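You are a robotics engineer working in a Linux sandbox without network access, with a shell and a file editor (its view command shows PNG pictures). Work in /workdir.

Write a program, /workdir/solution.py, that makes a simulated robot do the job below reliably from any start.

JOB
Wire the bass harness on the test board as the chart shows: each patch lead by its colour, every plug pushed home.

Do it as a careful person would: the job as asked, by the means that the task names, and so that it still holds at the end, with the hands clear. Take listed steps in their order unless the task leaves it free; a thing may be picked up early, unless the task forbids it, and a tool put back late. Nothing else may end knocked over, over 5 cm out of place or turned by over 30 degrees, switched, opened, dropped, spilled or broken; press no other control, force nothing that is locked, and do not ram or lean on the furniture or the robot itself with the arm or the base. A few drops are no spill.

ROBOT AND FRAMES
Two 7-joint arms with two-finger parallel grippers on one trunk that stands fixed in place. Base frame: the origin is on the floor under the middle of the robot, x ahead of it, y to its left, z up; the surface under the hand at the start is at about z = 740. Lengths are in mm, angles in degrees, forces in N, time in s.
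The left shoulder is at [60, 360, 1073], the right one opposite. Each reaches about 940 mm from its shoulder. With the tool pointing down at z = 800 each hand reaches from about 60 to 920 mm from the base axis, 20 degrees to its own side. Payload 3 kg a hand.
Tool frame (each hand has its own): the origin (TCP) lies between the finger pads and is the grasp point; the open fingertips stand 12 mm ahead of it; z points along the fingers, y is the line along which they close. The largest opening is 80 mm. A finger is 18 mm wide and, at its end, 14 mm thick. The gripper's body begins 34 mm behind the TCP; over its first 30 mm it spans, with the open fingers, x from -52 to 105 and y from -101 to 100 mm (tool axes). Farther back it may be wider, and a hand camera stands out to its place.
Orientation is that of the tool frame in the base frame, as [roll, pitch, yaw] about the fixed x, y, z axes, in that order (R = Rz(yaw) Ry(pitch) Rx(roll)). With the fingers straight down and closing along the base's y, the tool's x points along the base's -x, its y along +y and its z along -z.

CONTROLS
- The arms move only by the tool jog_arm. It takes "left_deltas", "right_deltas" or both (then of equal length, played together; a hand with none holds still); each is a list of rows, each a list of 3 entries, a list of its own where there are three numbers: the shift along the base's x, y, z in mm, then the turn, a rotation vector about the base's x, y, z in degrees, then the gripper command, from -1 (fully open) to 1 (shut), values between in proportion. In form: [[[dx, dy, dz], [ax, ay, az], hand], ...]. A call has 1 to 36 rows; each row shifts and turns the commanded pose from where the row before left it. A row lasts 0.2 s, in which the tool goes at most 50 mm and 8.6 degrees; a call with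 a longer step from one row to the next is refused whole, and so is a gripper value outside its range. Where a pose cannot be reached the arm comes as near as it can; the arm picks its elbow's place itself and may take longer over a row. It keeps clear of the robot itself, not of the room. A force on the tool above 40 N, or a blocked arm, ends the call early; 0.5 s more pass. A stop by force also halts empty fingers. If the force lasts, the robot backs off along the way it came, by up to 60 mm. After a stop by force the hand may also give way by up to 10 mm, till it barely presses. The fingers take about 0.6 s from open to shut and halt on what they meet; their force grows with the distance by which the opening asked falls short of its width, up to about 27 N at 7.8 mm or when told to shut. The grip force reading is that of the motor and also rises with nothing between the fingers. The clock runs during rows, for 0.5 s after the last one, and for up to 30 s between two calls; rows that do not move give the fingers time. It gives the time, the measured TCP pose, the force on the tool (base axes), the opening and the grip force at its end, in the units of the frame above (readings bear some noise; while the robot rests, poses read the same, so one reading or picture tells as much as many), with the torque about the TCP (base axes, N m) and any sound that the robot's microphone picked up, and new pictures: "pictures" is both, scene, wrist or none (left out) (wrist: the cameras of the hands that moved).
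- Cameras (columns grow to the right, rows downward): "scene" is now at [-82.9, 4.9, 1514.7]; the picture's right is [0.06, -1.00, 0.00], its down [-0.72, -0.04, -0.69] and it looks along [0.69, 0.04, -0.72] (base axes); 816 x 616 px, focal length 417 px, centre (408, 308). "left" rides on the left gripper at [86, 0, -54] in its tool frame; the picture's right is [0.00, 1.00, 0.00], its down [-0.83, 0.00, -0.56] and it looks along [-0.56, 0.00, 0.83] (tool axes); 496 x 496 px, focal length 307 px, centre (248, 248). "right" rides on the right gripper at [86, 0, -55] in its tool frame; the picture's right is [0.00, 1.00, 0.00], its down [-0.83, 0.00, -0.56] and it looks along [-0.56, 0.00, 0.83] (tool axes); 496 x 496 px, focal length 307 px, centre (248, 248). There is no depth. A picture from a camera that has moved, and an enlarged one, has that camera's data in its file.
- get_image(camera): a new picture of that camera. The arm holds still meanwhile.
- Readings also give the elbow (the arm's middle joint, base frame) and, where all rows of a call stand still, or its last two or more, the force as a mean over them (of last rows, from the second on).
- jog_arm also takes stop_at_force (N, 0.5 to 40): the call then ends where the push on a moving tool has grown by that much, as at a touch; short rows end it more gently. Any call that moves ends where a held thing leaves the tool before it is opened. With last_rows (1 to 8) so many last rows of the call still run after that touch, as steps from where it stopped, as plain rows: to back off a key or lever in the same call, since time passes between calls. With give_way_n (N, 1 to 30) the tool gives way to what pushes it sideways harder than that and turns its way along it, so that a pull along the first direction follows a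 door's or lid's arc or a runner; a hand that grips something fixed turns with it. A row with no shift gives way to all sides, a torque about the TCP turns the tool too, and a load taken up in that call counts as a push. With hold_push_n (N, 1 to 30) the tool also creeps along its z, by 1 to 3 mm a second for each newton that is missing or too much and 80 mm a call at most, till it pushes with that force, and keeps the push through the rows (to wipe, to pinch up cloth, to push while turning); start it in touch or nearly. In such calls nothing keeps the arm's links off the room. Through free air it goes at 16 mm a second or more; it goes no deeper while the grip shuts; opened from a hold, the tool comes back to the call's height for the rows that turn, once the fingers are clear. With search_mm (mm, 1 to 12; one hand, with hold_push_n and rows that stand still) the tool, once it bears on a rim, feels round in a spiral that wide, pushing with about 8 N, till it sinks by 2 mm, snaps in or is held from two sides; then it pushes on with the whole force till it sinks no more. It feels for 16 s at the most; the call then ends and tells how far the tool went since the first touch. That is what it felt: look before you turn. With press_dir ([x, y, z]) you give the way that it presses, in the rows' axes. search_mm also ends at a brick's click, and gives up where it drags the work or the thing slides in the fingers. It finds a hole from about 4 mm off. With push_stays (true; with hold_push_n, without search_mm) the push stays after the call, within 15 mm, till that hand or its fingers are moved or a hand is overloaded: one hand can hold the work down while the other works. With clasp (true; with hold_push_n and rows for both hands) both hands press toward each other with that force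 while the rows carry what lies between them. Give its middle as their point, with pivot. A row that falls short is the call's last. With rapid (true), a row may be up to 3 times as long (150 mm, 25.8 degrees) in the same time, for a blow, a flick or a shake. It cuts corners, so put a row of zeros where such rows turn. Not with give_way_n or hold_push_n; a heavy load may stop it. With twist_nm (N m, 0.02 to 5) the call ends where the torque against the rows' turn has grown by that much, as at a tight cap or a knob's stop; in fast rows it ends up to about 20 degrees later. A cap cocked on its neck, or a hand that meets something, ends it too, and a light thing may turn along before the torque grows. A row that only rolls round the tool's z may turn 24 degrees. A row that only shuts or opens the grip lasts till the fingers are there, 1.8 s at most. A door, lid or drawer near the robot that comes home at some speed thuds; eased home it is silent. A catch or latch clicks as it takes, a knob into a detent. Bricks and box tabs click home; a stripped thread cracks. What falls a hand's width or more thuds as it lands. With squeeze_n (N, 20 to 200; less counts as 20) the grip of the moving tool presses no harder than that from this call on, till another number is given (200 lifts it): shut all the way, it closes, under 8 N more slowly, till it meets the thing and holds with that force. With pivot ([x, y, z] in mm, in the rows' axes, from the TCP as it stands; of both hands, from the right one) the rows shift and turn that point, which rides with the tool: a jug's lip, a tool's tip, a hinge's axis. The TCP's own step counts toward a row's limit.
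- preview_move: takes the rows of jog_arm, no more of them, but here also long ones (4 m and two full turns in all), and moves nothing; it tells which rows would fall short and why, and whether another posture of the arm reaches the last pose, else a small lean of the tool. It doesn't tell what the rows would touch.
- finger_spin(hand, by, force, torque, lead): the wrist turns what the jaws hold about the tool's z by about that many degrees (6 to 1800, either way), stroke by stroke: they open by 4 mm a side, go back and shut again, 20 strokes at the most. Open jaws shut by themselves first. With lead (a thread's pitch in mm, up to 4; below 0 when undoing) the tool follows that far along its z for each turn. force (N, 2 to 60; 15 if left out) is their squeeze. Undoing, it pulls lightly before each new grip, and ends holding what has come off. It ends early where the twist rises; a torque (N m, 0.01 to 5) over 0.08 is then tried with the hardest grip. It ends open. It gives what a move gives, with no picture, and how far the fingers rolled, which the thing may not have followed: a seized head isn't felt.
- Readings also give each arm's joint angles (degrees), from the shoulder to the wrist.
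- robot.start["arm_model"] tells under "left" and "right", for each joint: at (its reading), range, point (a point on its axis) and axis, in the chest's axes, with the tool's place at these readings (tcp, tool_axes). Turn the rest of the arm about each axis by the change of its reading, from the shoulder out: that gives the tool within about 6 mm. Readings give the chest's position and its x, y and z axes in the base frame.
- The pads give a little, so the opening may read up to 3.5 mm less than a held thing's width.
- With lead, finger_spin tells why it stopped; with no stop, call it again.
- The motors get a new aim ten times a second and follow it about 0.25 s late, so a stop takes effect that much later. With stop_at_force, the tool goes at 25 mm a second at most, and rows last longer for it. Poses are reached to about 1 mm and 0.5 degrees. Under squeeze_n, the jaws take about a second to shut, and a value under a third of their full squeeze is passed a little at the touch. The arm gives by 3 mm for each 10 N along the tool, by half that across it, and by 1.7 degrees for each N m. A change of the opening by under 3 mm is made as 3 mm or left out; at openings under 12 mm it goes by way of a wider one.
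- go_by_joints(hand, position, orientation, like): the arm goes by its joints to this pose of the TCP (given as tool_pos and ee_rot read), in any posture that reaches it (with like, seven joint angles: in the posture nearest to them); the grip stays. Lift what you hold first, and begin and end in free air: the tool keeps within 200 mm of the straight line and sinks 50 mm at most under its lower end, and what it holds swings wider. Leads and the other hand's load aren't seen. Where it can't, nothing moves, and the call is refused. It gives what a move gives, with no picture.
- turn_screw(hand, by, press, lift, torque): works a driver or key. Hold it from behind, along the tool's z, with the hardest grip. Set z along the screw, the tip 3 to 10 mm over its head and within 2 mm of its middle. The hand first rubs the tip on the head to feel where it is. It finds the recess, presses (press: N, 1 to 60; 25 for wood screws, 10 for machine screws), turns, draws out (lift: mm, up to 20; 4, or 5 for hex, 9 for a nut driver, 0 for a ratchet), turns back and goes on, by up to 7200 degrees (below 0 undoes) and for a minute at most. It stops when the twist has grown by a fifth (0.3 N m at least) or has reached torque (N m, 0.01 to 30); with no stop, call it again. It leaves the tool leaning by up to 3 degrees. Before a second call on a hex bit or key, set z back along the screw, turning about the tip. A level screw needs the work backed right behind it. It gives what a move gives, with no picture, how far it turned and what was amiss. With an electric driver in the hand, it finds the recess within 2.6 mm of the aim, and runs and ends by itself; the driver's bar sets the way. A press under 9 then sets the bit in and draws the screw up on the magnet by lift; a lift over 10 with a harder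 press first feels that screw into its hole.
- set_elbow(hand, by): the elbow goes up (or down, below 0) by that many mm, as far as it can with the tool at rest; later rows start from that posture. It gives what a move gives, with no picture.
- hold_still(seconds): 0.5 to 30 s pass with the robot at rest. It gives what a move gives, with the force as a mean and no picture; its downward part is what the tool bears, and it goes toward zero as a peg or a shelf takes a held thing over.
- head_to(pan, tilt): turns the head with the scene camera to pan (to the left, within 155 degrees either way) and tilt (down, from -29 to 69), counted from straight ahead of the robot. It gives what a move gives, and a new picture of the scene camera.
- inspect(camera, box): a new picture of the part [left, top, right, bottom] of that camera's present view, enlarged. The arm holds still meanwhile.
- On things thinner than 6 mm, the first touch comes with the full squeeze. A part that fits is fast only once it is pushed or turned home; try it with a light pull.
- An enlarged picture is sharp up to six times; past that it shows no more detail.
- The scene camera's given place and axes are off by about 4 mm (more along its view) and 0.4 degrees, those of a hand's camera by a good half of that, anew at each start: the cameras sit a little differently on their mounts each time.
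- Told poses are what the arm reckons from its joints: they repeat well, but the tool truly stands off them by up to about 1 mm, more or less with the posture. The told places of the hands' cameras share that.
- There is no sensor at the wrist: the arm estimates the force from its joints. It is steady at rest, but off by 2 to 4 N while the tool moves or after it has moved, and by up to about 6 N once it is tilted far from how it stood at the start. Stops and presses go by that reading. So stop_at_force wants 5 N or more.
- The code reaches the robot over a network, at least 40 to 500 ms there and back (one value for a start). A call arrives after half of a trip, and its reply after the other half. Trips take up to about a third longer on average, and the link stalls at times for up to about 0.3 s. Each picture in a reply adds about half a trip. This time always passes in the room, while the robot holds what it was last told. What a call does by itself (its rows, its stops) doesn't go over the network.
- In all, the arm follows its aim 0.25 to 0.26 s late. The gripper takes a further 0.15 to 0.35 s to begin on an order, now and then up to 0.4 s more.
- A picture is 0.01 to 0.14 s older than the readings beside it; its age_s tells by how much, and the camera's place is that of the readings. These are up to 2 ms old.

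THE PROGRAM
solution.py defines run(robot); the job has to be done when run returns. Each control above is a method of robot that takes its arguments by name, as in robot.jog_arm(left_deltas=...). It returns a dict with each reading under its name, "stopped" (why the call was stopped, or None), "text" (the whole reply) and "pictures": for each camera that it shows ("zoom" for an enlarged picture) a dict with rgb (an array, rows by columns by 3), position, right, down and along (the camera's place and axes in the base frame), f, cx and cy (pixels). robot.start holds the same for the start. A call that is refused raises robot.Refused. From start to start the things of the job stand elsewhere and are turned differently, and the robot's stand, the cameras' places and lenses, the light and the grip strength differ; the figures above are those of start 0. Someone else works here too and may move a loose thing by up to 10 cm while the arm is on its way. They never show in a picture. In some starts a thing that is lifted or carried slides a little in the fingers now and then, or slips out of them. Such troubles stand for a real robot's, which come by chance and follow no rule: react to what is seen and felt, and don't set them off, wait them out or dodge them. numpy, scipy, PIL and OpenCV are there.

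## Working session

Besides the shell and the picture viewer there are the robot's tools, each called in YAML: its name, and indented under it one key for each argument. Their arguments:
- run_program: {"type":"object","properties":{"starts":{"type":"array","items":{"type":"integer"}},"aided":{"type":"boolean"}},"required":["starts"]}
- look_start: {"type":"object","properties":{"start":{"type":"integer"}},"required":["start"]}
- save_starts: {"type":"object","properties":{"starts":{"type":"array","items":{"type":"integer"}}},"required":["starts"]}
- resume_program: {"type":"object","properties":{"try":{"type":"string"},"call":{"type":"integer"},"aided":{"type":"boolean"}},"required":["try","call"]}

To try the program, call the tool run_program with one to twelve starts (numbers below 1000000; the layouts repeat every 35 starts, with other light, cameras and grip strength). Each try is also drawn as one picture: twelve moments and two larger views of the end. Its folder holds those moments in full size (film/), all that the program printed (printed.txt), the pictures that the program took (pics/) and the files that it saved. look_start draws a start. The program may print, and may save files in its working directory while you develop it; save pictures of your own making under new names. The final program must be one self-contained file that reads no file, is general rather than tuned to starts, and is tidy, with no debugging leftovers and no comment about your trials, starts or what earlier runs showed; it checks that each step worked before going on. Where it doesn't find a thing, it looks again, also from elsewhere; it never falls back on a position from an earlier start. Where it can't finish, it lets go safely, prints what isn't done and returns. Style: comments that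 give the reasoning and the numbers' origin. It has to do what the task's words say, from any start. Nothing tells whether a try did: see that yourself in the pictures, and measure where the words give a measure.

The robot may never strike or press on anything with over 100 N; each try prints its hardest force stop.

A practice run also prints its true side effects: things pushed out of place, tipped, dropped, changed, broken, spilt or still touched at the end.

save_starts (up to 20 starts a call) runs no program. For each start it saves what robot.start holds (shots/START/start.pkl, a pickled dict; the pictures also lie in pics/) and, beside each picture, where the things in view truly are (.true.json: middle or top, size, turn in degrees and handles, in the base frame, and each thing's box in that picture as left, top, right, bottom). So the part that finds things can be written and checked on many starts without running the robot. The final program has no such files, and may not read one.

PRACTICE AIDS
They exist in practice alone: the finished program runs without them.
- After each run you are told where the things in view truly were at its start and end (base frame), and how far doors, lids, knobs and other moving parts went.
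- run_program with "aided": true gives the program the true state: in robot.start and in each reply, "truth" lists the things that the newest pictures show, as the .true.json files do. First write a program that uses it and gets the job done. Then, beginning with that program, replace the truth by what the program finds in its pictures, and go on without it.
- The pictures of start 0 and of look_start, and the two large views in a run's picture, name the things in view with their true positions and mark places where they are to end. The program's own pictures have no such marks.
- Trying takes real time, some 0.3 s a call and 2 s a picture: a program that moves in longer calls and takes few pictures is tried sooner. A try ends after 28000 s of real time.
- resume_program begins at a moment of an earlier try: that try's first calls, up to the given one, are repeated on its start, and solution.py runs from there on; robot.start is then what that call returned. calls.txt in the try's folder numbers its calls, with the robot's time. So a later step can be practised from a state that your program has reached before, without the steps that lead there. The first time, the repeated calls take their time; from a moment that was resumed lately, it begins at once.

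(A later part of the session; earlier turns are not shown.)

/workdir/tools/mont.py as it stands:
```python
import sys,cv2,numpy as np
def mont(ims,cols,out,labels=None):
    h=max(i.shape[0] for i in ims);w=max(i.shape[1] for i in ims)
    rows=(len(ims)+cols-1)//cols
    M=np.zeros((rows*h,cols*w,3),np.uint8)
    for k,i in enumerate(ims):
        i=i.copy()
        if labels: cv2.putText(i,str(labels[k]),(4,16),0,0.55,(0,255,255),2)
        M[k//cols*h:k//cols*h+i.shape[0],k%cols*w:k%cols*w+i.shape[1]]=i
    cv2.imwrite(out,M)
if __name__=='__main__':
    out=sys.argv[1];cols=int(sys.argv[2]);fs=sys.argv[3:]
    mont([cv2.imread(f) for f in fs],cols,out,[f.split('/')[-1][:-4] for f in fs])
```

```bash
cd /workdir && sed -n 331,640p src/p6_job.py
```

```text
            self.lay_out(upper, attempt, (*waiting, colour))
            self.survey()
            top = self.examine(colour, attempt)
        lead = self.leads[colour]
        DEBUG(self, "lead", colour, len(lead.plugs), len(lead.cord), lead.run.max(initial=0), top=top, lead=lead)
        ready = [plug for plug in lead.plugs if -160 < self.board.to_local(plug.place)[0] < -45
                 and abs(wrap(plug.yaw - self.board.yaw)) < 60]
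        if len(sockets) == 1 or (len(ready) == 2 and attempt % 3):
            self.lay_end(colour, top, (50, 65, 85)[attempt % 3])
        else:
            self.lay_whole(colour, top)

    def lay_whole(self, colour, top):
        lead = self.leads[colour]
        middle = min(lead.run.max(initial=0), CORD_LONG / 2) if len(lead.plugs) == 2 else CORD_LONG / 2
        arm, pose, opening, k, _ = self.plan_pinch(colour, top, middle, CORD_LONG - 20)
        leg = max(lead.run[k], CORD_LONG - lead.run[k])
        # The top of the loop lies across the way it is drawn; the plugs hang 70 mm apart.
        yaws = sorted(self.board.yaw + np.array([90, -90]), key=lambda yaw: abs(yaw - pose[3]))
        path = self.plan_laying(colour, arm, yaws, leg, self.wanted_slot(colour), 35)
        DEBUG(self, "pinch whole", arm.hand, pose, opening, lead.run[k], path[0], top=top, lead=lead, k=k)
        self.pinch(colour, arm, pose, opening, k)
        u, v, _ = self.board.to_local(pose[:3])
        self.carry(colour, arm, path, 95 if u > -60 and abs(v) < BASE[3] + 70 else 55, step=28)
        self.laid[colour] = path[-1][:3] + leg * heading(self.board.yaw)

    def lay_end(self, colour, top, ideal):
        lead = self.leads[colour]
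        arm, pose, opening, k, flip = self.plan_pinch(colour, top, ideal, 120)
        leg = lead.run[k]
        beside = sorted(lead.plugs, key=lambda plug: np.linalg.norm(plug.at(-BARREL_HALF - BOOT - leg) - lead.cord[k]))[1:]
        want = (self.wanted_slot(colour) + SOCKET_V[self.open_sockets(colour)[0]]) / 2
        if beside:
            want = self.board.to_local(2 * lead.cord[k] - beside[0].at(-BARREL_HALF - BOOT - leg))[1]
        yaws = sorted(self.board.yaw + np.array([flip, flip - 360]), key=lambda yaw: abs(yaw - pose[3]))
        path = self.plan_laying(colour, arm, yaws, leg, want, 0, beside)
        DEBUG(self, "pinch end", arm.hand, pose, opening, lead.run[k], path[0], top=top, lead=lead, k=k)
        self.pinch(colour, arm, pose, opening, k)
        self.carry(colour, arm, path, 30, step=5, stop_at_force=15)
        self.laid[colour] = np.mean([path[-1][:3] + leg * heading(self.board.yaw)] + [plug.place for plug in beside], 0)

    def carry(self, colour, arm, path, over, **pace):
        """Takes the pinched cord straight up till the plugs hang `over` the table, then before the
        board and along it, and lays it down. Should it slip, it falls far from the table's edge.
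        A cord that has caught on something mustn't be torn, so the lift stops at 15 N."""
        self.laid.pop(colour, None)
        up = raised(arm.aim, path[0][2] + over - arm.aim[2])
        front = pose_of(self.board.to_base([PLUG_U + 11, *self.board.to_local(up[:3])[1:]]), up[3])
        arm.go(up, step=5, rest=0, stop_at_force=15)
        if arm.holds():
            arm.go(front, raised(path[0], min(over, 55)), rest=4, **pace)
        if not arm.holds():
            raise Failed(f"the {colour} lead slipped out of the fingers")
        arm.set_down_at = path[-1]
        arm.go(*path, step=18)
        arm.grip(22.0)
        arm.go(raised(arm.aim, 60), step=20, rest=0)

    # ---- plugging in -----------------------------------------------------------------------

    def look_for_plugs(self, colour):
        """The loose plugs of a lead that was laid out, from left to right, and the top view."""
        target, sockets = self.laid[colour], self.open_sockets(colour)
        at_socket = pose_of(socket_place(self.board, sockets[0]), self.board.yaw, PITCH)
        arm = max(self.arms, key=lambda arm: min(arm.slack(at_socket), arm.slack(pose_of(target, 0, PITCH)) - 20))
        for height in (200, 330):
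            arm, pose = self.viewpoint(target, height, arms=[arm])
            arm.opening = 80.0
            self.travel(arm, pose, rest=2)
            top = self.top_view(arm.look(self.covers()), box_round([target], 0.75 * height), TABLE + BARREL_R)
            plugs = top.plugs(colour)
            if len(plugs) >= len(sockets):
                break
        return sorted(plugs, key=lambda plug: -self.board.to_local(plug.place)[1]), top

    def grip_pose(self, plug, askew, pitch):
        """The fingertips stand on the table, with the pads on the barrel at any pitch."""
        back = GRIP_BACK + 9 * (np.sin(np.radians(pitch)) - np.sin(np.radians(PITCH)))
        place = plug.place - back * heading(plug.yaw + askew)
        return pose_of([*place[:2], TABLE + tip_drop(pitch)], plug.yaw + askew, pitch)

    def plan_grip(self, colour, plug, socket, top, twins):
        """An arm, an opening, an angle askew and a pitch to take this plug with, or None. The hand
        may stand askew to keep its body off the board, as the fingers turn the light plug straight."""
        at_socket = pose_of(socket_place(self.board, socket), self.board.yaw, PITCH)
        strangers = top.others(colour)
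        ways = itertools.product((0, -10, 10, -20, 20), (PITCH, PITCH + 8), (PLUG_OPEN, 17.0))
        for askew, pitch, opening in sorted(ways, key=lambda way: abs(way[0]) + 2 * way[1] - way[2]):
            pose, opening = self.grip_pose(plug, askew, pitch), opening + 0.35 * abs(askew)
            spot = footprint(pose, opening, FINGER_HALF + 2)
            beside = spot[abs((spot - plug.place) @ heading(plug.yaw + 90)) > BARREL_R + 4]
            crowd = (top.value(strangers, spot) > 0.6).sum() + (top.value(top.maps[colour], beside) > 0.6).sum()
            # The bare pin of the other plug shows in no colour's map.
            on_pin = any(spatial.cKDTree(spot).query(twin.at(np.arange(14.0, 28)))[0].min() < 2 for twin in twins)
            room = min(self.room(raised(pose, up), opening) for up in (0, 35, 70))
            arm = max(self.arms, key=lambda arm: min(arm.slack(at_socket), arm.slack(pose)) + 30 * (not arm.parked()))
            if crowd < 8 and not on_pin and room > 6 and arm.slack(pose) > 0:
                DEBUG(self, "grip", socket, arm.hand, askew, pitch, opening, crowd, room, arm.slack(pose))
                return arm, opening, askew, pitch
        DEBUG(self, "no grip", socket, crowd, on_pin, room)
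        return None

    def plug_in(self, colour):
        """Puts one of a lead's loose plugs into its socket. If none lies fit to be taken, the
        lead is marked to be laid out anew."""
        (plugs, top), sockets = self.look_for_plugs(colour), self.open_sockets(colour)
        DEBUG(self, "plugs", colour, *[np.r_[self.board.to_local(p.place)[:2], p.yaw, 10 * p.score] for p in plugs], top=top, lead=Lead(plugs))
        choices = []
        for k, socket in itertools.product(range(len(plugs)), sockets):
            # The shortest way disturbs the other plug least, unless it takes the cord over that plug.
            v, others = self.board.to_local(plugs[k].place)[1], plugs[:k] + plugs[k + 1:]
            cost = abs(SOCKET_V[socket] - v)
            if others and len(sockets) == 2:
                outward = (SOCKET_V[socket] - self.board.to_local(others[0].place)[1]) * (1 - 2 * k)
                cost += 1000 * (socket != sockets[k]) + 300 * (outward < 33)
            choices.append((cost, k, socket, others))
        for _, k, socket, others in sorted(choices):
            plan = self.plan_grip(colour, plugs[k], socket, top, others)
            if plan:
                self.measure_socket(plan[0], socket)
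                self.take_plug(colour, plugs[k], *plan)
                self.push_home(plan[0], colour, socket)
                self.laid[colour] = (others or plugs)[0].place
                return
        del self.laid[colour]

    def take_plug(self, colour, plug, arm, opening, askew, pitch):
        """Grips a plug by its barrel and lifts it. A last look from just above makes its place
        exact, and tells if it has been moved meanwhile."""
        arm.opening = opening
        self.travel(arm, raised(self.grip_pose(plug, askew, pitch), 42), rest=2)
        view = arm.look()
        top = TopView(view, box_round([plug.place], 70), TABLE + BARREL_R)
        shifts = np.arange(-9, 9.1, 0.5)[:, None] * heading(plug.yaw + 90)
        found = top.value(top.maps[colour], plug.at(np.arange(-10.0, 11, 4)) + shifts[:, None]).mean(1)
        aside = shifts[np.convolve(found, np.hanning(27), "same").argmax()]
        plug = Plug(plug.place + aside, plug.yaw)
        ahead = barrel_shift(view, colour, plug, -8, 8)
        DEBUG(self, "hover", aside, ahead, top=top)
        if ahead is None or abs(ahead) > 6 or np.linalg.norm(aside) > 4:
            raise Failed(f"the {colour} plug isn't where it was")
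        self.touch_down(arm, self.grip_pose(Plug(plug.at(ahead), plug.yaw), askew, pitch))
        self.shut_on_plug(arm, colour)
        arm.go(raised(arm.aim, 15), step=8, rest=0)
        arm.go(raised(arm.aim, SOCKET_UP + 5), step=22, rest=0)

    def shut_on_plug(self, arm, colour):
        arm.grip(0.0)
        if not 9.0 < arm.width() < 12.0:        # the 11 mm barrel reads a little over 10
            raise Failed(f"the fingers missed the {colour} plug")

    def pose_for(self, hold, pin_tip):
        """The pose that holds the plug level and square to the board with its tip at this place."""
        tip, pitch = hold
        return pose_of(pin_tip - tool_axes(self.board.yaw, pitch) @ tip, self.board.yaw, pitch)

    def planned_hold(self, colour, pitch):
        """A hold is the pin's tip in the tool frame and the pitch at which the plug is level.
        This is the one that a plug lying flat on the table gives."""
        tip = [GRIP_BACK + BARREL_HALF + PIN[colour], 0, BARREL_R - tip_drop(pitch)]
        return tip @ tool_axes(0, pitch), pitch

    def measure_hold(self, arm, colour):
        """The true hold; a plug may have been taken tilted, or have slid."""
        pose = arm.pose()
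        if arm.width() < 9:
            raise Failed(f"the {colour} plug slipped out of the fingers")
        view = arm.zoom(on_tool(pose, corners(-22, 26, -10, 10, -2, 14)))
        found = find_held_plug(view, pose, colour)
        DEBUG(self, "held", found and found[0] - pose[:3], found and found[1], arm.width(), view=view, arm=arm, colour=colour)
        middle, tilt = found or (pose[:3], 90.0)
        # Slid back, the fingers would meet the board too soon; slid forward, the pads hide the
        # rim. Past these pitches the hand's body would meet the board, or its camera the cords.
        if not (-1.2 < (middle - pose[:3]) @ heading(pose[3]) < 7 and abs(tilt) < 12 and 3 < pose[4] - tilt < 33):
            raise Failed(f"the {colour} plug sits badly in the fingers")
        axis = np.cos(np.radians(tilt)) * heading(pose[3]) + [0, 0, np.sin(np.radians(tilt))]
        return (middle + (BARREL_HALF + PIN[colour]) * axis - pose[:3]) @ tool_axes(*pose[3:]), pose[4] - tilt

    def push_home(self, arm, colour, socket):
        """Pushes the held plug in till it is heard to snap. The socket's funnel takes a pin that
        is 1.5 mm off; after a miss the plug is measured again, then aimed round about."""
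        hole, (forward, left, up) = self.sockets[arm.hand, socket], self.board.axes()
        hold = self.planned_hold(colour, arm.set_down_at[4])
        # From here the camera sees the plug against the board's dark face, below the bright ring.
        stand_off = hole - 40 * forward - 6 * up
        pose = self.pose_for(hold, stand_off)
        arm.go(raised(pose, max(arm.aim[2] - pose[2], 0)), pose, step=22, rest=2)
        for aside, higher in ((0, 0), (0, 0), (0, 1.3), (0, -1.3), (1.3, 0), (-1.3, 0)):
            hold = self.measure_hold(arm, colour)
            mouth = self.pose_for(hold, hole + aside * left + higher * up)
            arm.go(moved(mouth, -12 * forward), moved(mouth, -4 * forward), step=10)
            arm.settle(moved(mouth, -4 * forward))
            start = arm.aim
            # Plugs snap at about 15 N and slide in the fingers at 27 N. The arm gives under
            # that push, so it is aimed 9 mm past home and stopped by the force.
            arm.move(moved(start, (4 + PIN[colour] + 9) * forward), step=0.8, stop_at_force=22)
            DEBUG(self, "push", socket, bool(arm.reply["stopped"]), arm.heard("snap"), arm.pose() - moved(mouth, PIN[colour] * forward), arm.force())
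            if arm.heard("snap"):
                self.seated.add(socket)
                arm.move(moved(arm.pose(), -0.5 * forward))
                arm.grip(19.0)
                arm.go(moved(arm.aim, -3 * forward), moved(arm.aim, 40 * up - 8 * forward), step=10, rest=0)
                return
            arm.go(start, step=3, rest=0)
            arm.go(self.pose_for(hold, stand_off), step=10, rest=2)
        raise Failed(f"the {colour} plug won't go into socket {socket + 1}")

    def push_again(self, colour, socket):
        """Takes a plug that stands in its socket but isn't home, draws it out and pushes it in."""
        forward, gap = heading(self.board.yaw), self.proud.pop(socket)
        place = socket_place(self.board, socket)
        arm = max(self.arms, key=lambda arm: arm.slack(pose_of(place, self.board.yaw, PITCH)))
        hole = self.sockets.setdefault((arm.hand, socket), place)
        pose = self.pose_for(self.planned_hold(colour, PITCH), hole + (PIN[colour] - gap) * forward)
        arm.opening = PLUG_OPEN
        self.travel(arm, raised(pose, 35))
        arm.go(pose, step=4, stop_at_force=9)
        self.shut_on_plug(arm, colour)
        arm.set_down_at = pose_of(self.board.to_base([PLUG_U, SOCKET_V[socket], tip_drop(PITCH)]), self.board.yaw, PITCH)
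        arm.go(moved(pose, -20 * forward), step=3, rest=0)
        self.push_home(arm, colour, socket)

    def check_sockets(self, colours):
        """Looks down on these leads' sockets and notes which plugs are home, and which stand proud."""
        colour_of = {socket: colour for colour in colours for socket in self.wiring[colour]}
        for half in (range(4), range(4, 8)):
            sockets = [socket for socket in half if socket in colour_of]
            if not sockets:
                continue
            holes = np.array([socket_place(self.board, socket) for socket in sockets])
            arm, pose = self.viewpoint((holes[0] + holes[-1]) / 2 - 45 * heading(self.board.yaw), 250)
            arm.opening = 80.0
            self.travel(arm, pose, rest=2)
            view = arm.zoom(holes[:, None] + corners(-55, 5, -12, 12, 0, 0))
            DEBUG(self, "check", sockets, view=view, arm=arm, colour="all")
            for socket, hole in zip(sockets, holes):
                home = Plug(hole - BARREL_HALF * heading(self.board.yaw), self.board.yaw)
                shift = barrel_shift(view, colour_of[socket], home, 1 - PIN[colour_of[socket]], 6)
                self.seated.discard(socket)
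                self.proud.pop(socket, None)
                if shift is not None and shift > -2.5:  # the measure itself errs by 1.5 mm
                    self.seated.add(socket)
                elif shift is not None:
                    self.proud[socket] = -shift

    # ---- the whole -------------------------------------------------------------------------

    def let_go(self):
        """Sets down what the hands hold, opens them and lifts them clear."""
        for arm in self.arms:
            if arm.holds():
                above = raised(arm.set_down_at, max(arm.aim[2] - arm.set_down_at[2], 0))
                arm.move(above, raised(arm.set_down_at, 2), step=5, stop_at_force=12)
            if not arm.parked():
                arm.grip(max(arm.opening, 20.0))
                arm.move(raised(arm.aim, 45), step=14)

    def wire(self, colour):
        """Does whichever step a lead needs next, till both its plugs are home."""
        layings = troubles = 0
        doubt = False
        while (doubt or self.open_sockets(colour)) and layings + troubles < 18:
            proud = [socket for socket in self.wiring[colour] if socket in self.proud]
            try:
                if doubt:
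                    self.check_sockets([colour])
                    doubt = False
                elif proud:
                    self.push_again(colour, proud[0])
                elif colour in self.laid:
                    self.plug_in(colour)
                else:
                    layings += 1
                    self.lay_out(colour, layings - 1)
            except Failed as trouble:
                print(f"Trying again: {trouble}.")
                DEBUG(self, "TROUBLE", str(trouble))
                troubles += 1
                doubt = any((arm.hand, socket) in self.sockets for arm in self.arms for socket in self.wiring[colour])
                if troubles % 3 == 0:
                    self.laid.pop(colour, None)
                self.let_go()


def run(robot):
    job = Job(robot)
    try:
        job.prepare()
        for _ in range(3):
            for colour in COLOURS:
                job.wire(colour)
            job.check_sockets(COLOURS)
            if len(job.seated) == len(SOCKET_V):
                break
        for arm in job.arms:
            job.park(arm)
    except (Failed, robot.Refused) as trouble:
        print(f"Stopped: {trouble}.")
        job.let_go()
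    undone = [colour for colour in COLOURS if not job.wiring or job.open_sockets(colour)]
    print(f"Not done, these leads aren't home: {', '.join(undone)}." if undone else "All eight plugs are home.")
```

```bash
cd /workdir && for s in 55; do echo == $s; cut -c1-210 runs/019_start$s/log.txt | grep -v " shift \| fit " | head -90; done
```

```text
== 55
1 t43 lead red 2 161 179.4
2 t43 pinch whole left [393.3, 428.1, 752.0, 77.4, 0.0, 0.0] 22.0 167.4 [508.1, 170.4, 952.6, -90.0, 0.0, 0.0]
3    stop 6 8 8 (left hand): the force on the tool changed by as much as w as asked; the commanded pose now lies on the row's line, as 
4 t56 pinched 2.5 [0.4, 1.2, 0.1, 0.2, -0.0, 0.2]
5 t89 plugs red [-102.3, 167.5, 0.0, 11.4] [-102.2, 103.5, 0.0, 11.4]
6 t89 grip 2 left 0 15.0 23.0 0 25.7 219.7
8 t95 hover [0.0, 0.5, 0.0] 0.5
9    stop 6 8 8 (left hand): the force on the tool changed by as much as w as asked; the commanded pose now lies on the row's line, as 
11 t106 held [2.5, 0.1, -8.5] 0.2 10.4
12    stop 22 30 28 (left hand): the force on the tool changed by as much as  was asked; the commanded pose now lies on the row's line, as
13 t118 push 2 True True [0.3, -0.2, -0.2, -0.2, -0.2, 0.1] [-1.6, -0.7, -0.8]
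14 t126 plugs red [-102.1, 174.6, 46.0, 11.3]
15 t126 grip 0 left 0 15.0 23.0 0 21.5 91.5
17 t131 hover [0.7, -0.7, -0.0] 0.5
19 t143 held [2.3, 0.2, -8.1] 0.6 10.4
20    stop 22 30 27 (left hand): the force on the tool changed by as much as  was asked; the commanded pose now lies on the row's line, as
21 t155 push 0 True True [0.3, -0.1, 0.2, -0.0, -0.3, 0.2] [-0.8, -1.5, -2.3]
22 t190 lead green 2 177 168.2
23 t190 pinch whole right [480.4, -340.2, 752.0, 77.6, 0.0, 0.0] 22.0 168.2 [507.9, -229.6, 951.8, 90.0, 0.0, 0.0]
24    stop 6 8 8 (right hand): the force on the tool changed by as much as  was asked; the commanded pose now lies on the row's line, as
25 t202 pinched 2.5 [0.4, -1.0, 1.0, -0.1, 0.1, 0.1]
26 t241 lead white 2 186 170.3
27 t241 pinch whole right [559.9, -380.2, 752.0, -63.4, 0.0, 0.0] 22.0 170.3 [508.0, 0.4, 950.3, 90.0, 0.0, 0.0]
28    stop 6 8 8 (right hand): the force on the tool changed by as much as  was asked; the commanded pose now lies on the row's line, as
29 t253 pinched 2.5 [1.4, -0.1, 0.8, 0.1, -0.0, -0.1]
30 t289 plugs white [-100.1, 2.0, 2.0, 11.1] [-97.6, -62.3, 2.0, 11.0]
31 t289 grip 1 left 0 15.0 23.0 0 25.7 181.8
33 t296 hover [-0.0, 0.5, 0.0] 1.0
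35 t308 held [2.9, 0.1, -8.4] -0.1 10.4
36    stop 22 35 33 (left hand): the force on the tool changed by as much as  was asked; the commanded pose now lies on the row's line, as
37 t321 push 1 True True [0.7, -0.2, 0.6, -0.1, -0.4, 0.1] [-1.1, -0.5, -0.3]
38 t329 plugs white [-98.6, -64.2, -58.0, 10.7]
39 t329 grip 3 left 0 15.0 23.0 0 6.9 239.6
41 t336 hover [-0.8, -0.5, -0.0] 0.5
42    stop 6 8 8 (left hand): the force on the tool changed by as much as w as asked; the commanded pose now lies on the row's line, as 
44 t349 held [2.5, -0.2, -8.2] -1.2 10.4
45    stop 22 35 34 (left hand): the force on the tool changed by as much as  was asked; the commanded pose now lies on the row's line, as
46 t358 push 3 True True [0.4, -0.7, 0.4, -0.0, -0.2, -0.2] [-0.1, -0.9, -2.1]
47 t378 lead blue 2 148 163.3
48 t378 pinch whole left [334.3, 417.0, 752.0, -25.3, 0.0, 0.0] 22.0 150.4 [533.0, -39.6, 969.6, -90.0, 0.0, 0.0]
49    stop 6 8 8 (left hand): the force on the tool changed by as much as w as asked; the commanded pose now lies on the row's line, as 
50 t391 pinched 2.8 [1.1, 1.9, 0.3, 0.1, 0.3, -0.0]
51 t431 plugs blue [-237.6, -20.0, 138.0, 9.3] [-213.4, -45.5, -50.0, 9.1]
52 t431 grip 6 left 10 15.0 26.5 4 25.7 286.3
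54 t444 hover [-2.3, -1.9, -0.0] None
55 t444 TROUBLE the blue plug isn't where it was
56 t457 check [4, 6]
59 t462 plugs blue [-237.5, -19.9, 138.0, 9.3] [-212.5, -46.6, -50.0, 9.2]
60 t462 grip 6 left 0 15.0 23.0 4 25.7 324.1
62 t471 hover [-2.3, -1.9, -0.0] None
63 t471 TROUBLE the blue plug isn't where it was
64 t484 check [4, 6]
67 t489 plugs blue [-237.0, -19.2, 136.0, 9.2] [-212.5, -46.3, -50.0, 9.2]
68 t489 grip 6 left 0 15.0 23.0 5 25.7 324.1
70 t498 hover [-1.5, -1.3, -0.0] None
71 t498 TROUBLE the blue plug isn't where it was
72 t510 check [4, 6]
75 t528 lead blue 2 200 162.6
76 t528 pinch whole left [343.8, 25.4, 752.0, -19.3, 0.0, 0.0] 22.0 89.0 [604.2, 380.3, 1031.0, -90.0, 0.0, 0.0]
77    stop None 5 2 (left hand): the force on the tool passed its limit at 40  N (the readings are from after the stop); the commanded pose
78 t541 pinched 2.8 [-0.7, -0.2, 0.6, 0.4, -0.0, 0.0]
79 t579 plugs blue [-155.6, 309.8, -12.0, 9.7] [-156.5, 279.4, -34.0, 9.6]
80 t579 no grip 6 69 False 9.6
81 t579 no grip 4 98 False 9.6
82 t579 no grip 4 69 False 9.6
83 t579 no grip 6 98 False 9.6
84 t594 lead blue 2 125 108.8
85 t594 pinch end left [342.0, 355.1, 754.2, -20.2, -18.0, 0.0] 22.0 87.1 [508.2, 400.4, 867.1, -0.0, 0.0, 0.0]
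86    stop 6 8 7 (left hand): the force on the tool changed by as much as w as asked; the commanded pose now lies on the row's line, as 
87 t604 TROUBLE the fingers came down on something
88 t615 check [4, 6]
91 t650 lead blue 2 98 102.7
92 t650 pinch whole left [333.4, 348.0, 752.0, -152.4, 0.0, 0.0] 22.0 92.0 [604.2, 380.3, 1028.0, -90.0, 0.0, 0.0]
93 t659 TROUBLE the blue cord isn't where it was
94 t673 check [4, 6]
97    short [683.6, 10.8, 988.8, -50.0, -21.0, 0.0] [683.8, 6.6, 993.2, -50.3, -20.9, -0.1] [-1.0, -0.9, 1.2] [-2.1, 46.9, 41.9, 72.6, -9.1, 72.9, 83.6]
98 t698 TROUBLE the right arm didn't reach its aim
99 t705 check [4, 6]
102 t740 lead blue 2 100 112.7
103 t740 pinch end left [366.7, 348.0, 752.0, -14.9, 0.0, 0.0] 22.0 60.6 [508.2, 405.4, 840.6, -0.0, 0.0, 0.0]
104    stop 6 8 6 (left hand): the force on the tool changed by as much as w as asked; the commanded pose now lies on the row's line, as 
105 t750 TROUBLE the fingers came down on something
106 t761 check [4, 6]
109 t796 lead blue 2 91 104.8
110 t796 pinch whole right [367.1, 349.2, 752.0, 164.9, 0.0, 0.0] 22.0 57.9 [663.9, -334.7, 1062.1, 90.0, 0.0, 0.0]
111    short [367.1, 349.2, 784.0, 164.9, 0.0, 0.0] [376.6, 110.2, 890.3, 119.6, -0.2, -0.1] [-0.4, -1.1, 0.7] [163.8, -80.7, -91.2, 117.3, -82.5, 84.9, -18.9]
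112 t810 TROUBLE the right arm didn't reach its aim
113 t819 check [4, 6]
116    short [683.6, 10.8, 988.8, -50.0, -21.0, 0.0] [683.4, -100.2, 988.7, 9.9, -20.7, -0.2] [-0.7, -1.7, 1.3] [163.7, -76.9, -89.4, 61.1, -66.0, 113.4, 39.1]
117 t843 TROUBLE the right arm didn't reach its aim
```

```bash
cd /workdir && cat tools/dv.py; ls runs/019_start55 | head -80; python3 tools/dv.py 4 450 19_55:47,48,51,54,75,76,79,85
```

```text
import sys,glob,pickle,cv2,numpy as np
sys.path.insert(0,'tools')
from mont import mont
# dv.py cols size run_start:n,n,n ...
cols,size=int(sys.argv[1]),int(sys.argv[2]);ims=[];lab=[]
for a in sys.argv[3:]:
    r,ns=a.split(':');r,s=r.split('_')
    for n in ns.split(','):
        for f in glob.glob('runs/%03d_start%s/[dh]%03d_*'%(int(r),s,int(n))):
            im=cv2.imread(f) if f.endswith('png') else np.clip(pickle.load(open(f,'rb'))['rgb'][...,::-1]*1.3,0,255).astype(np.uint8)
            ims.append(cv2.resize(im,(size,size),interpolation=cv2.INTER_AREA if im.shape[0]>size else cv2.INTER_CUBIC));lab.append(s+':'+f.split('/')[-1][:-4])
mont(ims,cols,'v/a.png',lab)
calls.txt
d001_lead.png
d002_pinch.png
d005_plugs.png
d008_hover.png
d014_plugs.png
d017_hover.png
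d022_lead.png
d023_pinch.png
d026_lead.png
d027_pinch.png
d030_plugs.png
d033_hover.png
d038_plugs.png
d041_hover.png
d047_lead.png
d048_pinch.png
d051_plugs.png
d054_hover.png
d059_plugs.png
d062_hover.png
d067_plugs.png
d070_hover.png
d075_lead.png
d076_pinch.png
d079_plugs.png
d084_lead.png
d085_pinch.png
d091_lead.png
d092_pinch.png
d102_lead.png
d103_pinch.png
d109_lead.png
d110_pinch.png
d120_plugs.png
d123_hover.png
d128_plugs.png
d135_plugs.png
d142_plugs.png
d149_lead.png
d150_pinch.png
d153_plugs.png
d160_plugs.png
d167_plugs.png
d174_lead.png
d175_pinch.png
d177_plugs.png
d184_plugs.png
d191_plugs.png
d198_lead.png
d199_pinch.png
d202_plugs.png
d205_hover.png
d213_plugs.png
d216_hover.png
d221_plugs.png
d224_hover.png
d229_lead.png
d230_pinch.png
d232_plugs.png
d235_hover.png
d251_lead.png
d252_pinch.png
d264_lead.png
d265_pinch.png
d268_plugs.png
d273_lead.png
d285_lead.png
d286_pinch.png
d292_lead.png
d311_lead.png
d323_lead.png
d324_pinch.png
d327_plugs.png
d332_lead.png
d333_pinch.png
d339_lead.png
d344_lead.png
d345_pinch.png
d348_plugs.png
```

View /workdir/v/a.png

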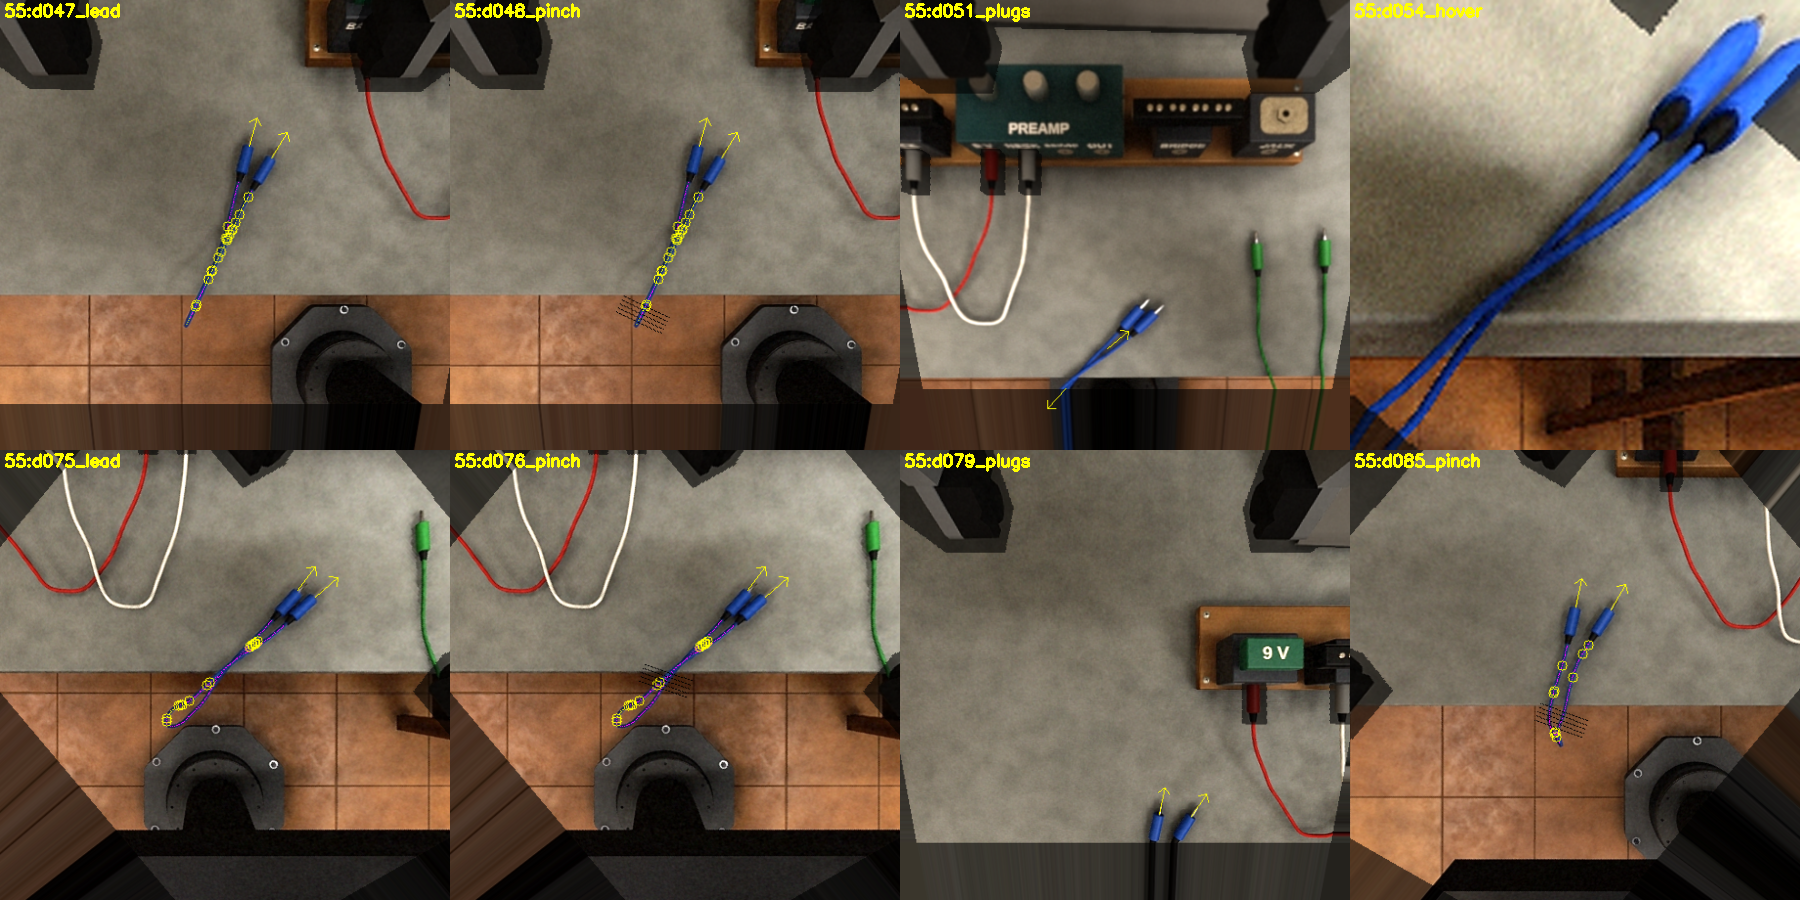

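```bash
cd /workdir && python3 tools/dv.py 4 450 19_55:1,2,5,14,22,26,30,38; ls runs/019_start55/pics | head -30; ls runs/019_start55/film
```

```text
000_left.json
000_left.png
000_right.json
000_right.png
000_scene.json
000_scene.png
004_scene.json
004_scene.png
005_zoom.json
005_zoom.png
006_zoom.json
006_zoom.png
009_zoom.json
009_zoom.png
011_zoom.json
011_zoom.png
015_zoom.json
015_zoom.png
018_zoom.json
018_zoom.png
020_scene.json
020_scene.png
021_zoom.json
021_zoom.png
022_zoom.json
022_zoom.png
025_left.json
025_left.png
027_left.json
027_left.png
00_0s.png
01_80s.png
02_214s.png
03_390s.png
04_660s.png
05_825s.png
06_1223s.png
07_1548s.png
08_1674s.png
09_1786s.png
10_1941s.png
11_2046s.png
```

View /workdir/v/a.png

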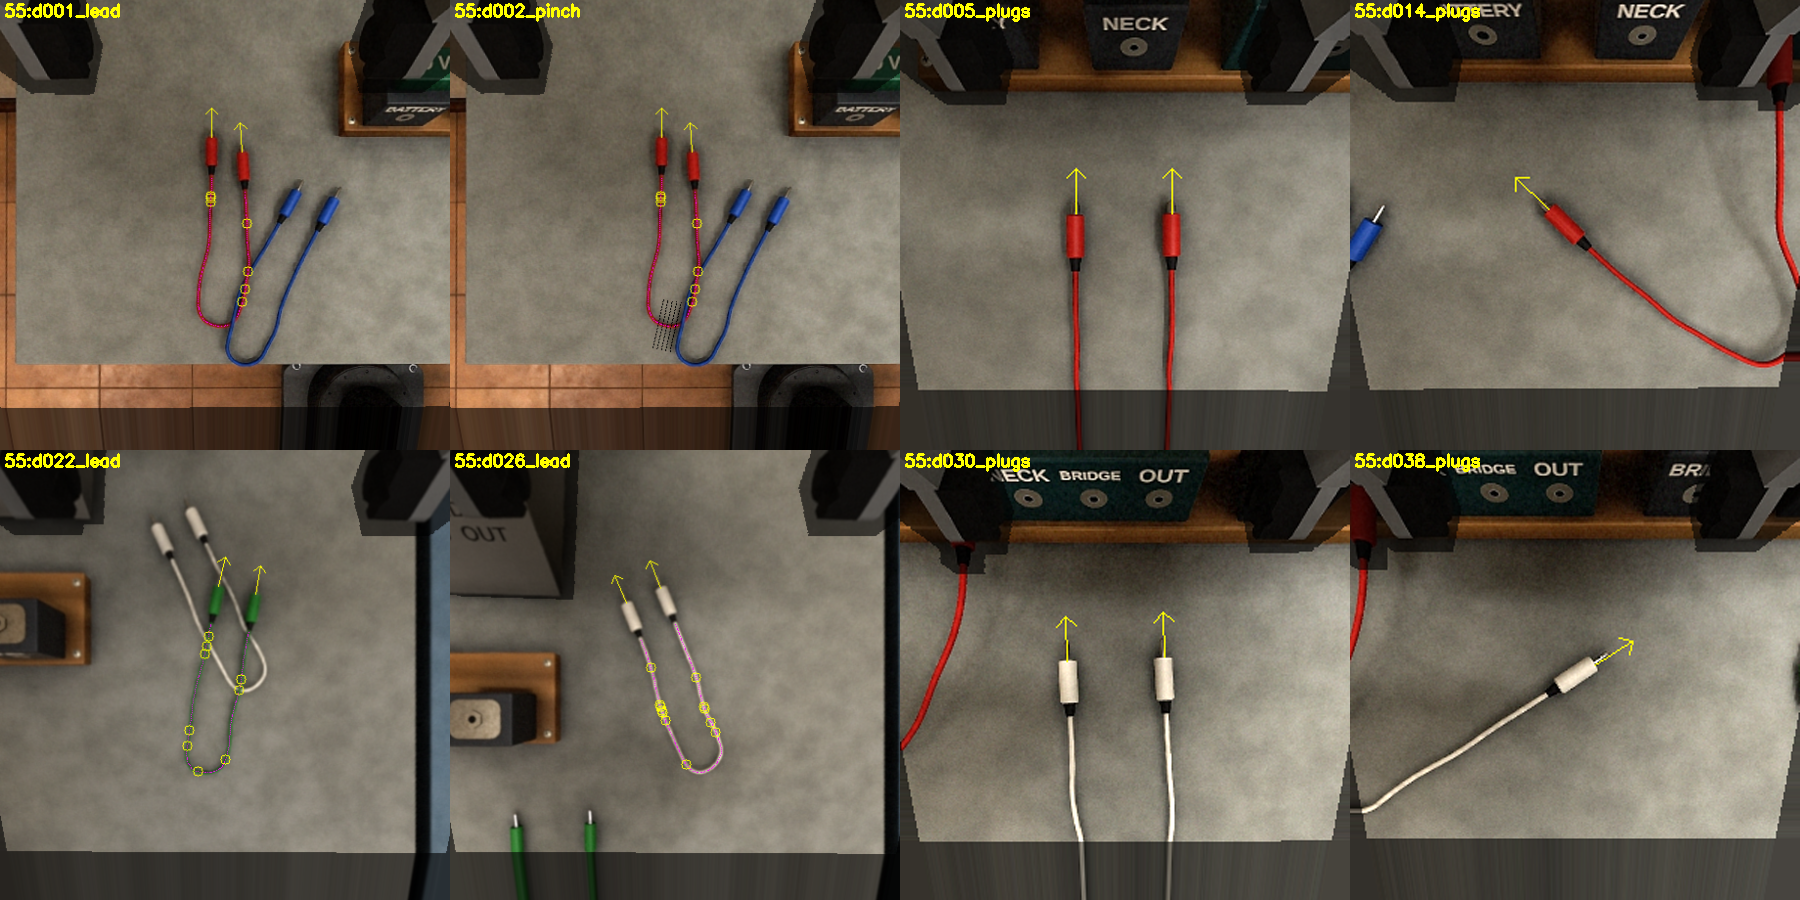

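```bash
cd /workdir && cat > tools/lg.py <<'EOF'
import sys,re
# lg.py run start [from to] : compact log
r,s=int(sys.argv[1]),sys.argv[2];a=int(sys.argv[3]) if len(sys.argv)>3 else 0;b=int(sys.argv[4]) if len(sys.argv)>4 else 10**6
for l in open('runs/%03d_start%s/log.txt'%(r,s)):
    n=int(l.split()[0])
    if not a<=n<=b: continue
    if ' shift ' in l or ' fit ' in l: continue
    if re.match(r'\d+\s+stop (6|22) ',l): continue
    l=re.sub(r'\((left|right) hand\): the force on the tool ','',l)
    if ' stop ' in l: l=l[:60]
    l=re.sub(r'(\d{2,})\.\d',r'\1',l).replace(', ',' ').replace('.0 ',' ').replace('.0]',']')
    if ' push ' in l and 'True True' in l: l=l[:l.index('True True')]+'OK'
    print(l.rstrip()[:170])
EOF
for s in 38 42 47 53 54 61 62 64 66 67 69; do echo "$s: $(grep -c TROUBLE runs/019_start$s/log.txt) troubles, $(tail -n 40 runs/019_start$s/log.txt | grep -o ' t[0-9]*' | sort | tail -n 1)"; done; python3 tools/lg.py 19 64 | head -100
```

```text
38: 8 troubles,  t867
42: 0 troubles,  t579
47: 8 troubles,  t866
53: 0 troubles,  t547
54: 5 troubles,  t760
61: 1 troubles,  t669
62: 6 troubles,  t914
64: 49 troubles,  t3630
66: 0 troubles,  t598
67: 0 troubles,  t590
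69: 6 troubles,  t888
1 t48 lead red 2 201 166
2 t48 pinch whole left [635 379 752 89 0 0] 22 152 [632 169 967 -90 0 0]
3    stop None 5 1 passed its limit at 40  N (the readings a
4 t61 pinched 2 [-0.5 0 0 0.1 0.1 -0]
5 t94 plugs red [-85 158 -2 11] [-105 87 -8 11]
6 t94 grip 2 left 0 15 23 0 25 244
8 t101 hover [0 0 0] -0.8
11 t113 held [2.5 -0.2 -7.8] 0.6 10
13 t122 push 2 OK
14 t131 plugs red [-81 157 30 11]
15 t131 grip 0 left 0 15 23 0 21 155
17 t135 hover [-0.2 0.4 0] -0.2
20 t148 held [2.6 -0.3 -7.2] -0.3 10
22 t160 push 0 OK
23 t183 lead white 2 171 258
24 t183 pinch whole right [806 -239 754 -73 0 0] 13 122 [702 -355 997 -90 -0 0]
25 t198 pinched 1.6 [-0.8 -0 -1 0.2 -0.1 0.1]
26 t236 plugs white [-118 -347 -22 10] [-81 -392 -60 10]
27 t236 no grip 1 15 False 9.6
28 t236 grip 3 right 0 15 23 0 25 112
30 t246 hover [-0.9 -0.5 -0] 1.2
33 t261 held [3.1 0.2 -8.1] 0.1 10
35 t272 push 3 OK
36 t285 plugs white
37 t303 lead white 1 172 157
38 t303 pinch end right [581 10 766 31 0 0] 22 63 [607 29 843 -0 0 0]
39 t316 pinched 2.4 [-0.7 1 -1.7 -0.1 0.3 0.2]
40    stop 15 22 16 changed by as much as  was asked; the co
41 t321 TROUBLE the right arm was stopped: stopped in row 16 (right hand): t
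42 t339 check [1 3]
45 t356 lead white 1 20 36
46 t356 pinch end left [599 13 752 -31 0 0] 22 36 [607 29 816 -0 0 0]
48 t367 TROUBLE the fingers came down on something
49 t374 check [1 3]
52 t392 lead white 1 179 154
53 t392 pinch end left [591 12 760 24 0 0] 22 48 [607 29 828 -0 0 0]
54 t403 pinched 2.8 [-0.5 -0.8 -2.6 0.2 0.1 0.1]
55    stop 15 21 20 changed by as much as  was asked; the co
56 t408 TROUBLE the left arm was stopped: stopped in row 20 (left hand): the
57 t420 check [1 3]
60 t439 lead white 2 0 0.0
61 t439 TROUBLE the white lead's cord can't be reached
62 t453 check [1 3]
65 t470 lead white 1 10 26
66 t470 pinch end left [612 13 754 -22 0 0] 22 26 [607 29 806 -0 0 0]
67 t483 pinched 0 [1.1 -1.5 3.8 -0.1 0.4 0.3]
68 t483 TROUBLE the fingers missed the white cord
69 t491 check [1 3]
72 t509 lead white 1 169 184
73 t509 pinch end left [599 19 758 16 0 0] 22 45 [607 29 825 -0 0 0]
74 t520 pinched 2.8 [-1.8 -2.3 -0.8 -0.1 0.3 -0.2]
75    stop 15 20 19 changed by as much as  was asked; the co
76 t524 TROUBLE the left arm was stopped: stopped in row 19 (left hand): the
77 t536 check [1 3]
80 t554 lead white 1 151 167
81 t554 pinch end left [597 7.1 782 15 0 0] 22 64 [607 29 844 -0 0 0]
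82 t566 pinched 2 [-0.5 -1.6 1.1 -0.4 0.2 0]
83    stop 15 19 14 changed by as much as  was asked; the co
84 t569 TROUBLE the left arm was stopped: stopped in row 14 (left hand): the
85 t580 check [1 3]
88 t598 lead white 1 13 26
89 t598 pinch end left [611 14 752 -18 0 0] 22 26 [607 29 806 -0 0 0]
91 t613 TROUBLE the fingers came down on something
92 t619 check [1 3]
95 t637 lead white 1 158 190
96 t637 pinch end left [604 9.5 776 23 0 0] 22 53 [607 29 833 -0 0 0]
97 t649 pinched 2 [0.4 -0.3 -2.7 -0.3 -0.2 -0.2]
98    stop 15 18 17 changed by as much as  was asked; the co
99 t653 TROUBLE the left arm was stopped: stopped in row 17 (left hand): the
100 t679 lead blue 2 197 165
101 t679 pinch whole left [551 405 752 67 0 0] 22 164 [606 -125 955 -90 0 0]
102 t692 pinched 0 [-1.5 -3 3.5 -0.1 0.1 -0.2]
103 t692 TROUBLE the fingers missed the blue cord
104 t712 lead blue 2 188 165
105 t712 pinch whole left [539 413 752 57 0 0] 22 165 [606 -125 954 -90 0 0]
106 t726 pinched 0 [-1.2 -2.4 3.5 -0.1 0 -0.1]
107 t726 TROUBLE the fingers missed the blue cord
108 t747 lead blue 2 207 168
109 t747 pinch whole left [539 416 752 50 0 0] 22 167 [606 -125 952 -90 0 0]
110    short [538 416 761 50 0 0] [536 413 766 50 0.1 -0.2] [2.6 1.4 2] [11 26 -14 138 23 16 27]
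111 t756 TROUBLE the left arm didn't reach its aim
112 t777 lead blue 2 205 166
113 t777 pinch whole left [538 415 752 54 0 0] 22 166 [606 -125 953 -90 0 0]
115 t789 pinched 1.6 [-0.5 -0.1 -0.1 0.3 -0 0.1]
116 t826 plugs blue [-101 -135 -6 11] [-99 -204 -6 11]
117 t826 grip 4 right 0 15 23 0 25 206
119 t833 hover [0 0 0] -0.8
121 t845 held [17 0.4 -11] 3.2 10
122 t845 TROUBLE the blue plug sits badly in the fingers
123 t861 check [4 6]
126 t864 plugs blue [-101 -134 -6 11] [-102 -206 -20 11]
127 t864 grip 4 right 0 15 23 0 25 206
129 t868 hover [-0.1 -0.5 -0] -1.2
132 t881 held [13 0.3 -10] 2 10
133 t881 TROUBLE the blue plug sits badly in the fingers
134 t897 check [4 6]
137 t900 plugs blue [-100 -136 -8 11] [-104 -203 -20 11]
138 t900 grip 4 right 0 15 23 0 25 199
140 t904 hover [-0.1 -0.5 -0] -1.2
143 t917 held [2.7 -0.1 -8.9] 4.5 10
```

```bash
cd /workdir && python3 tools/dv.py 4 450 19_64:24,26,36,38,53,96,101,105
```

```text
(no output)
```

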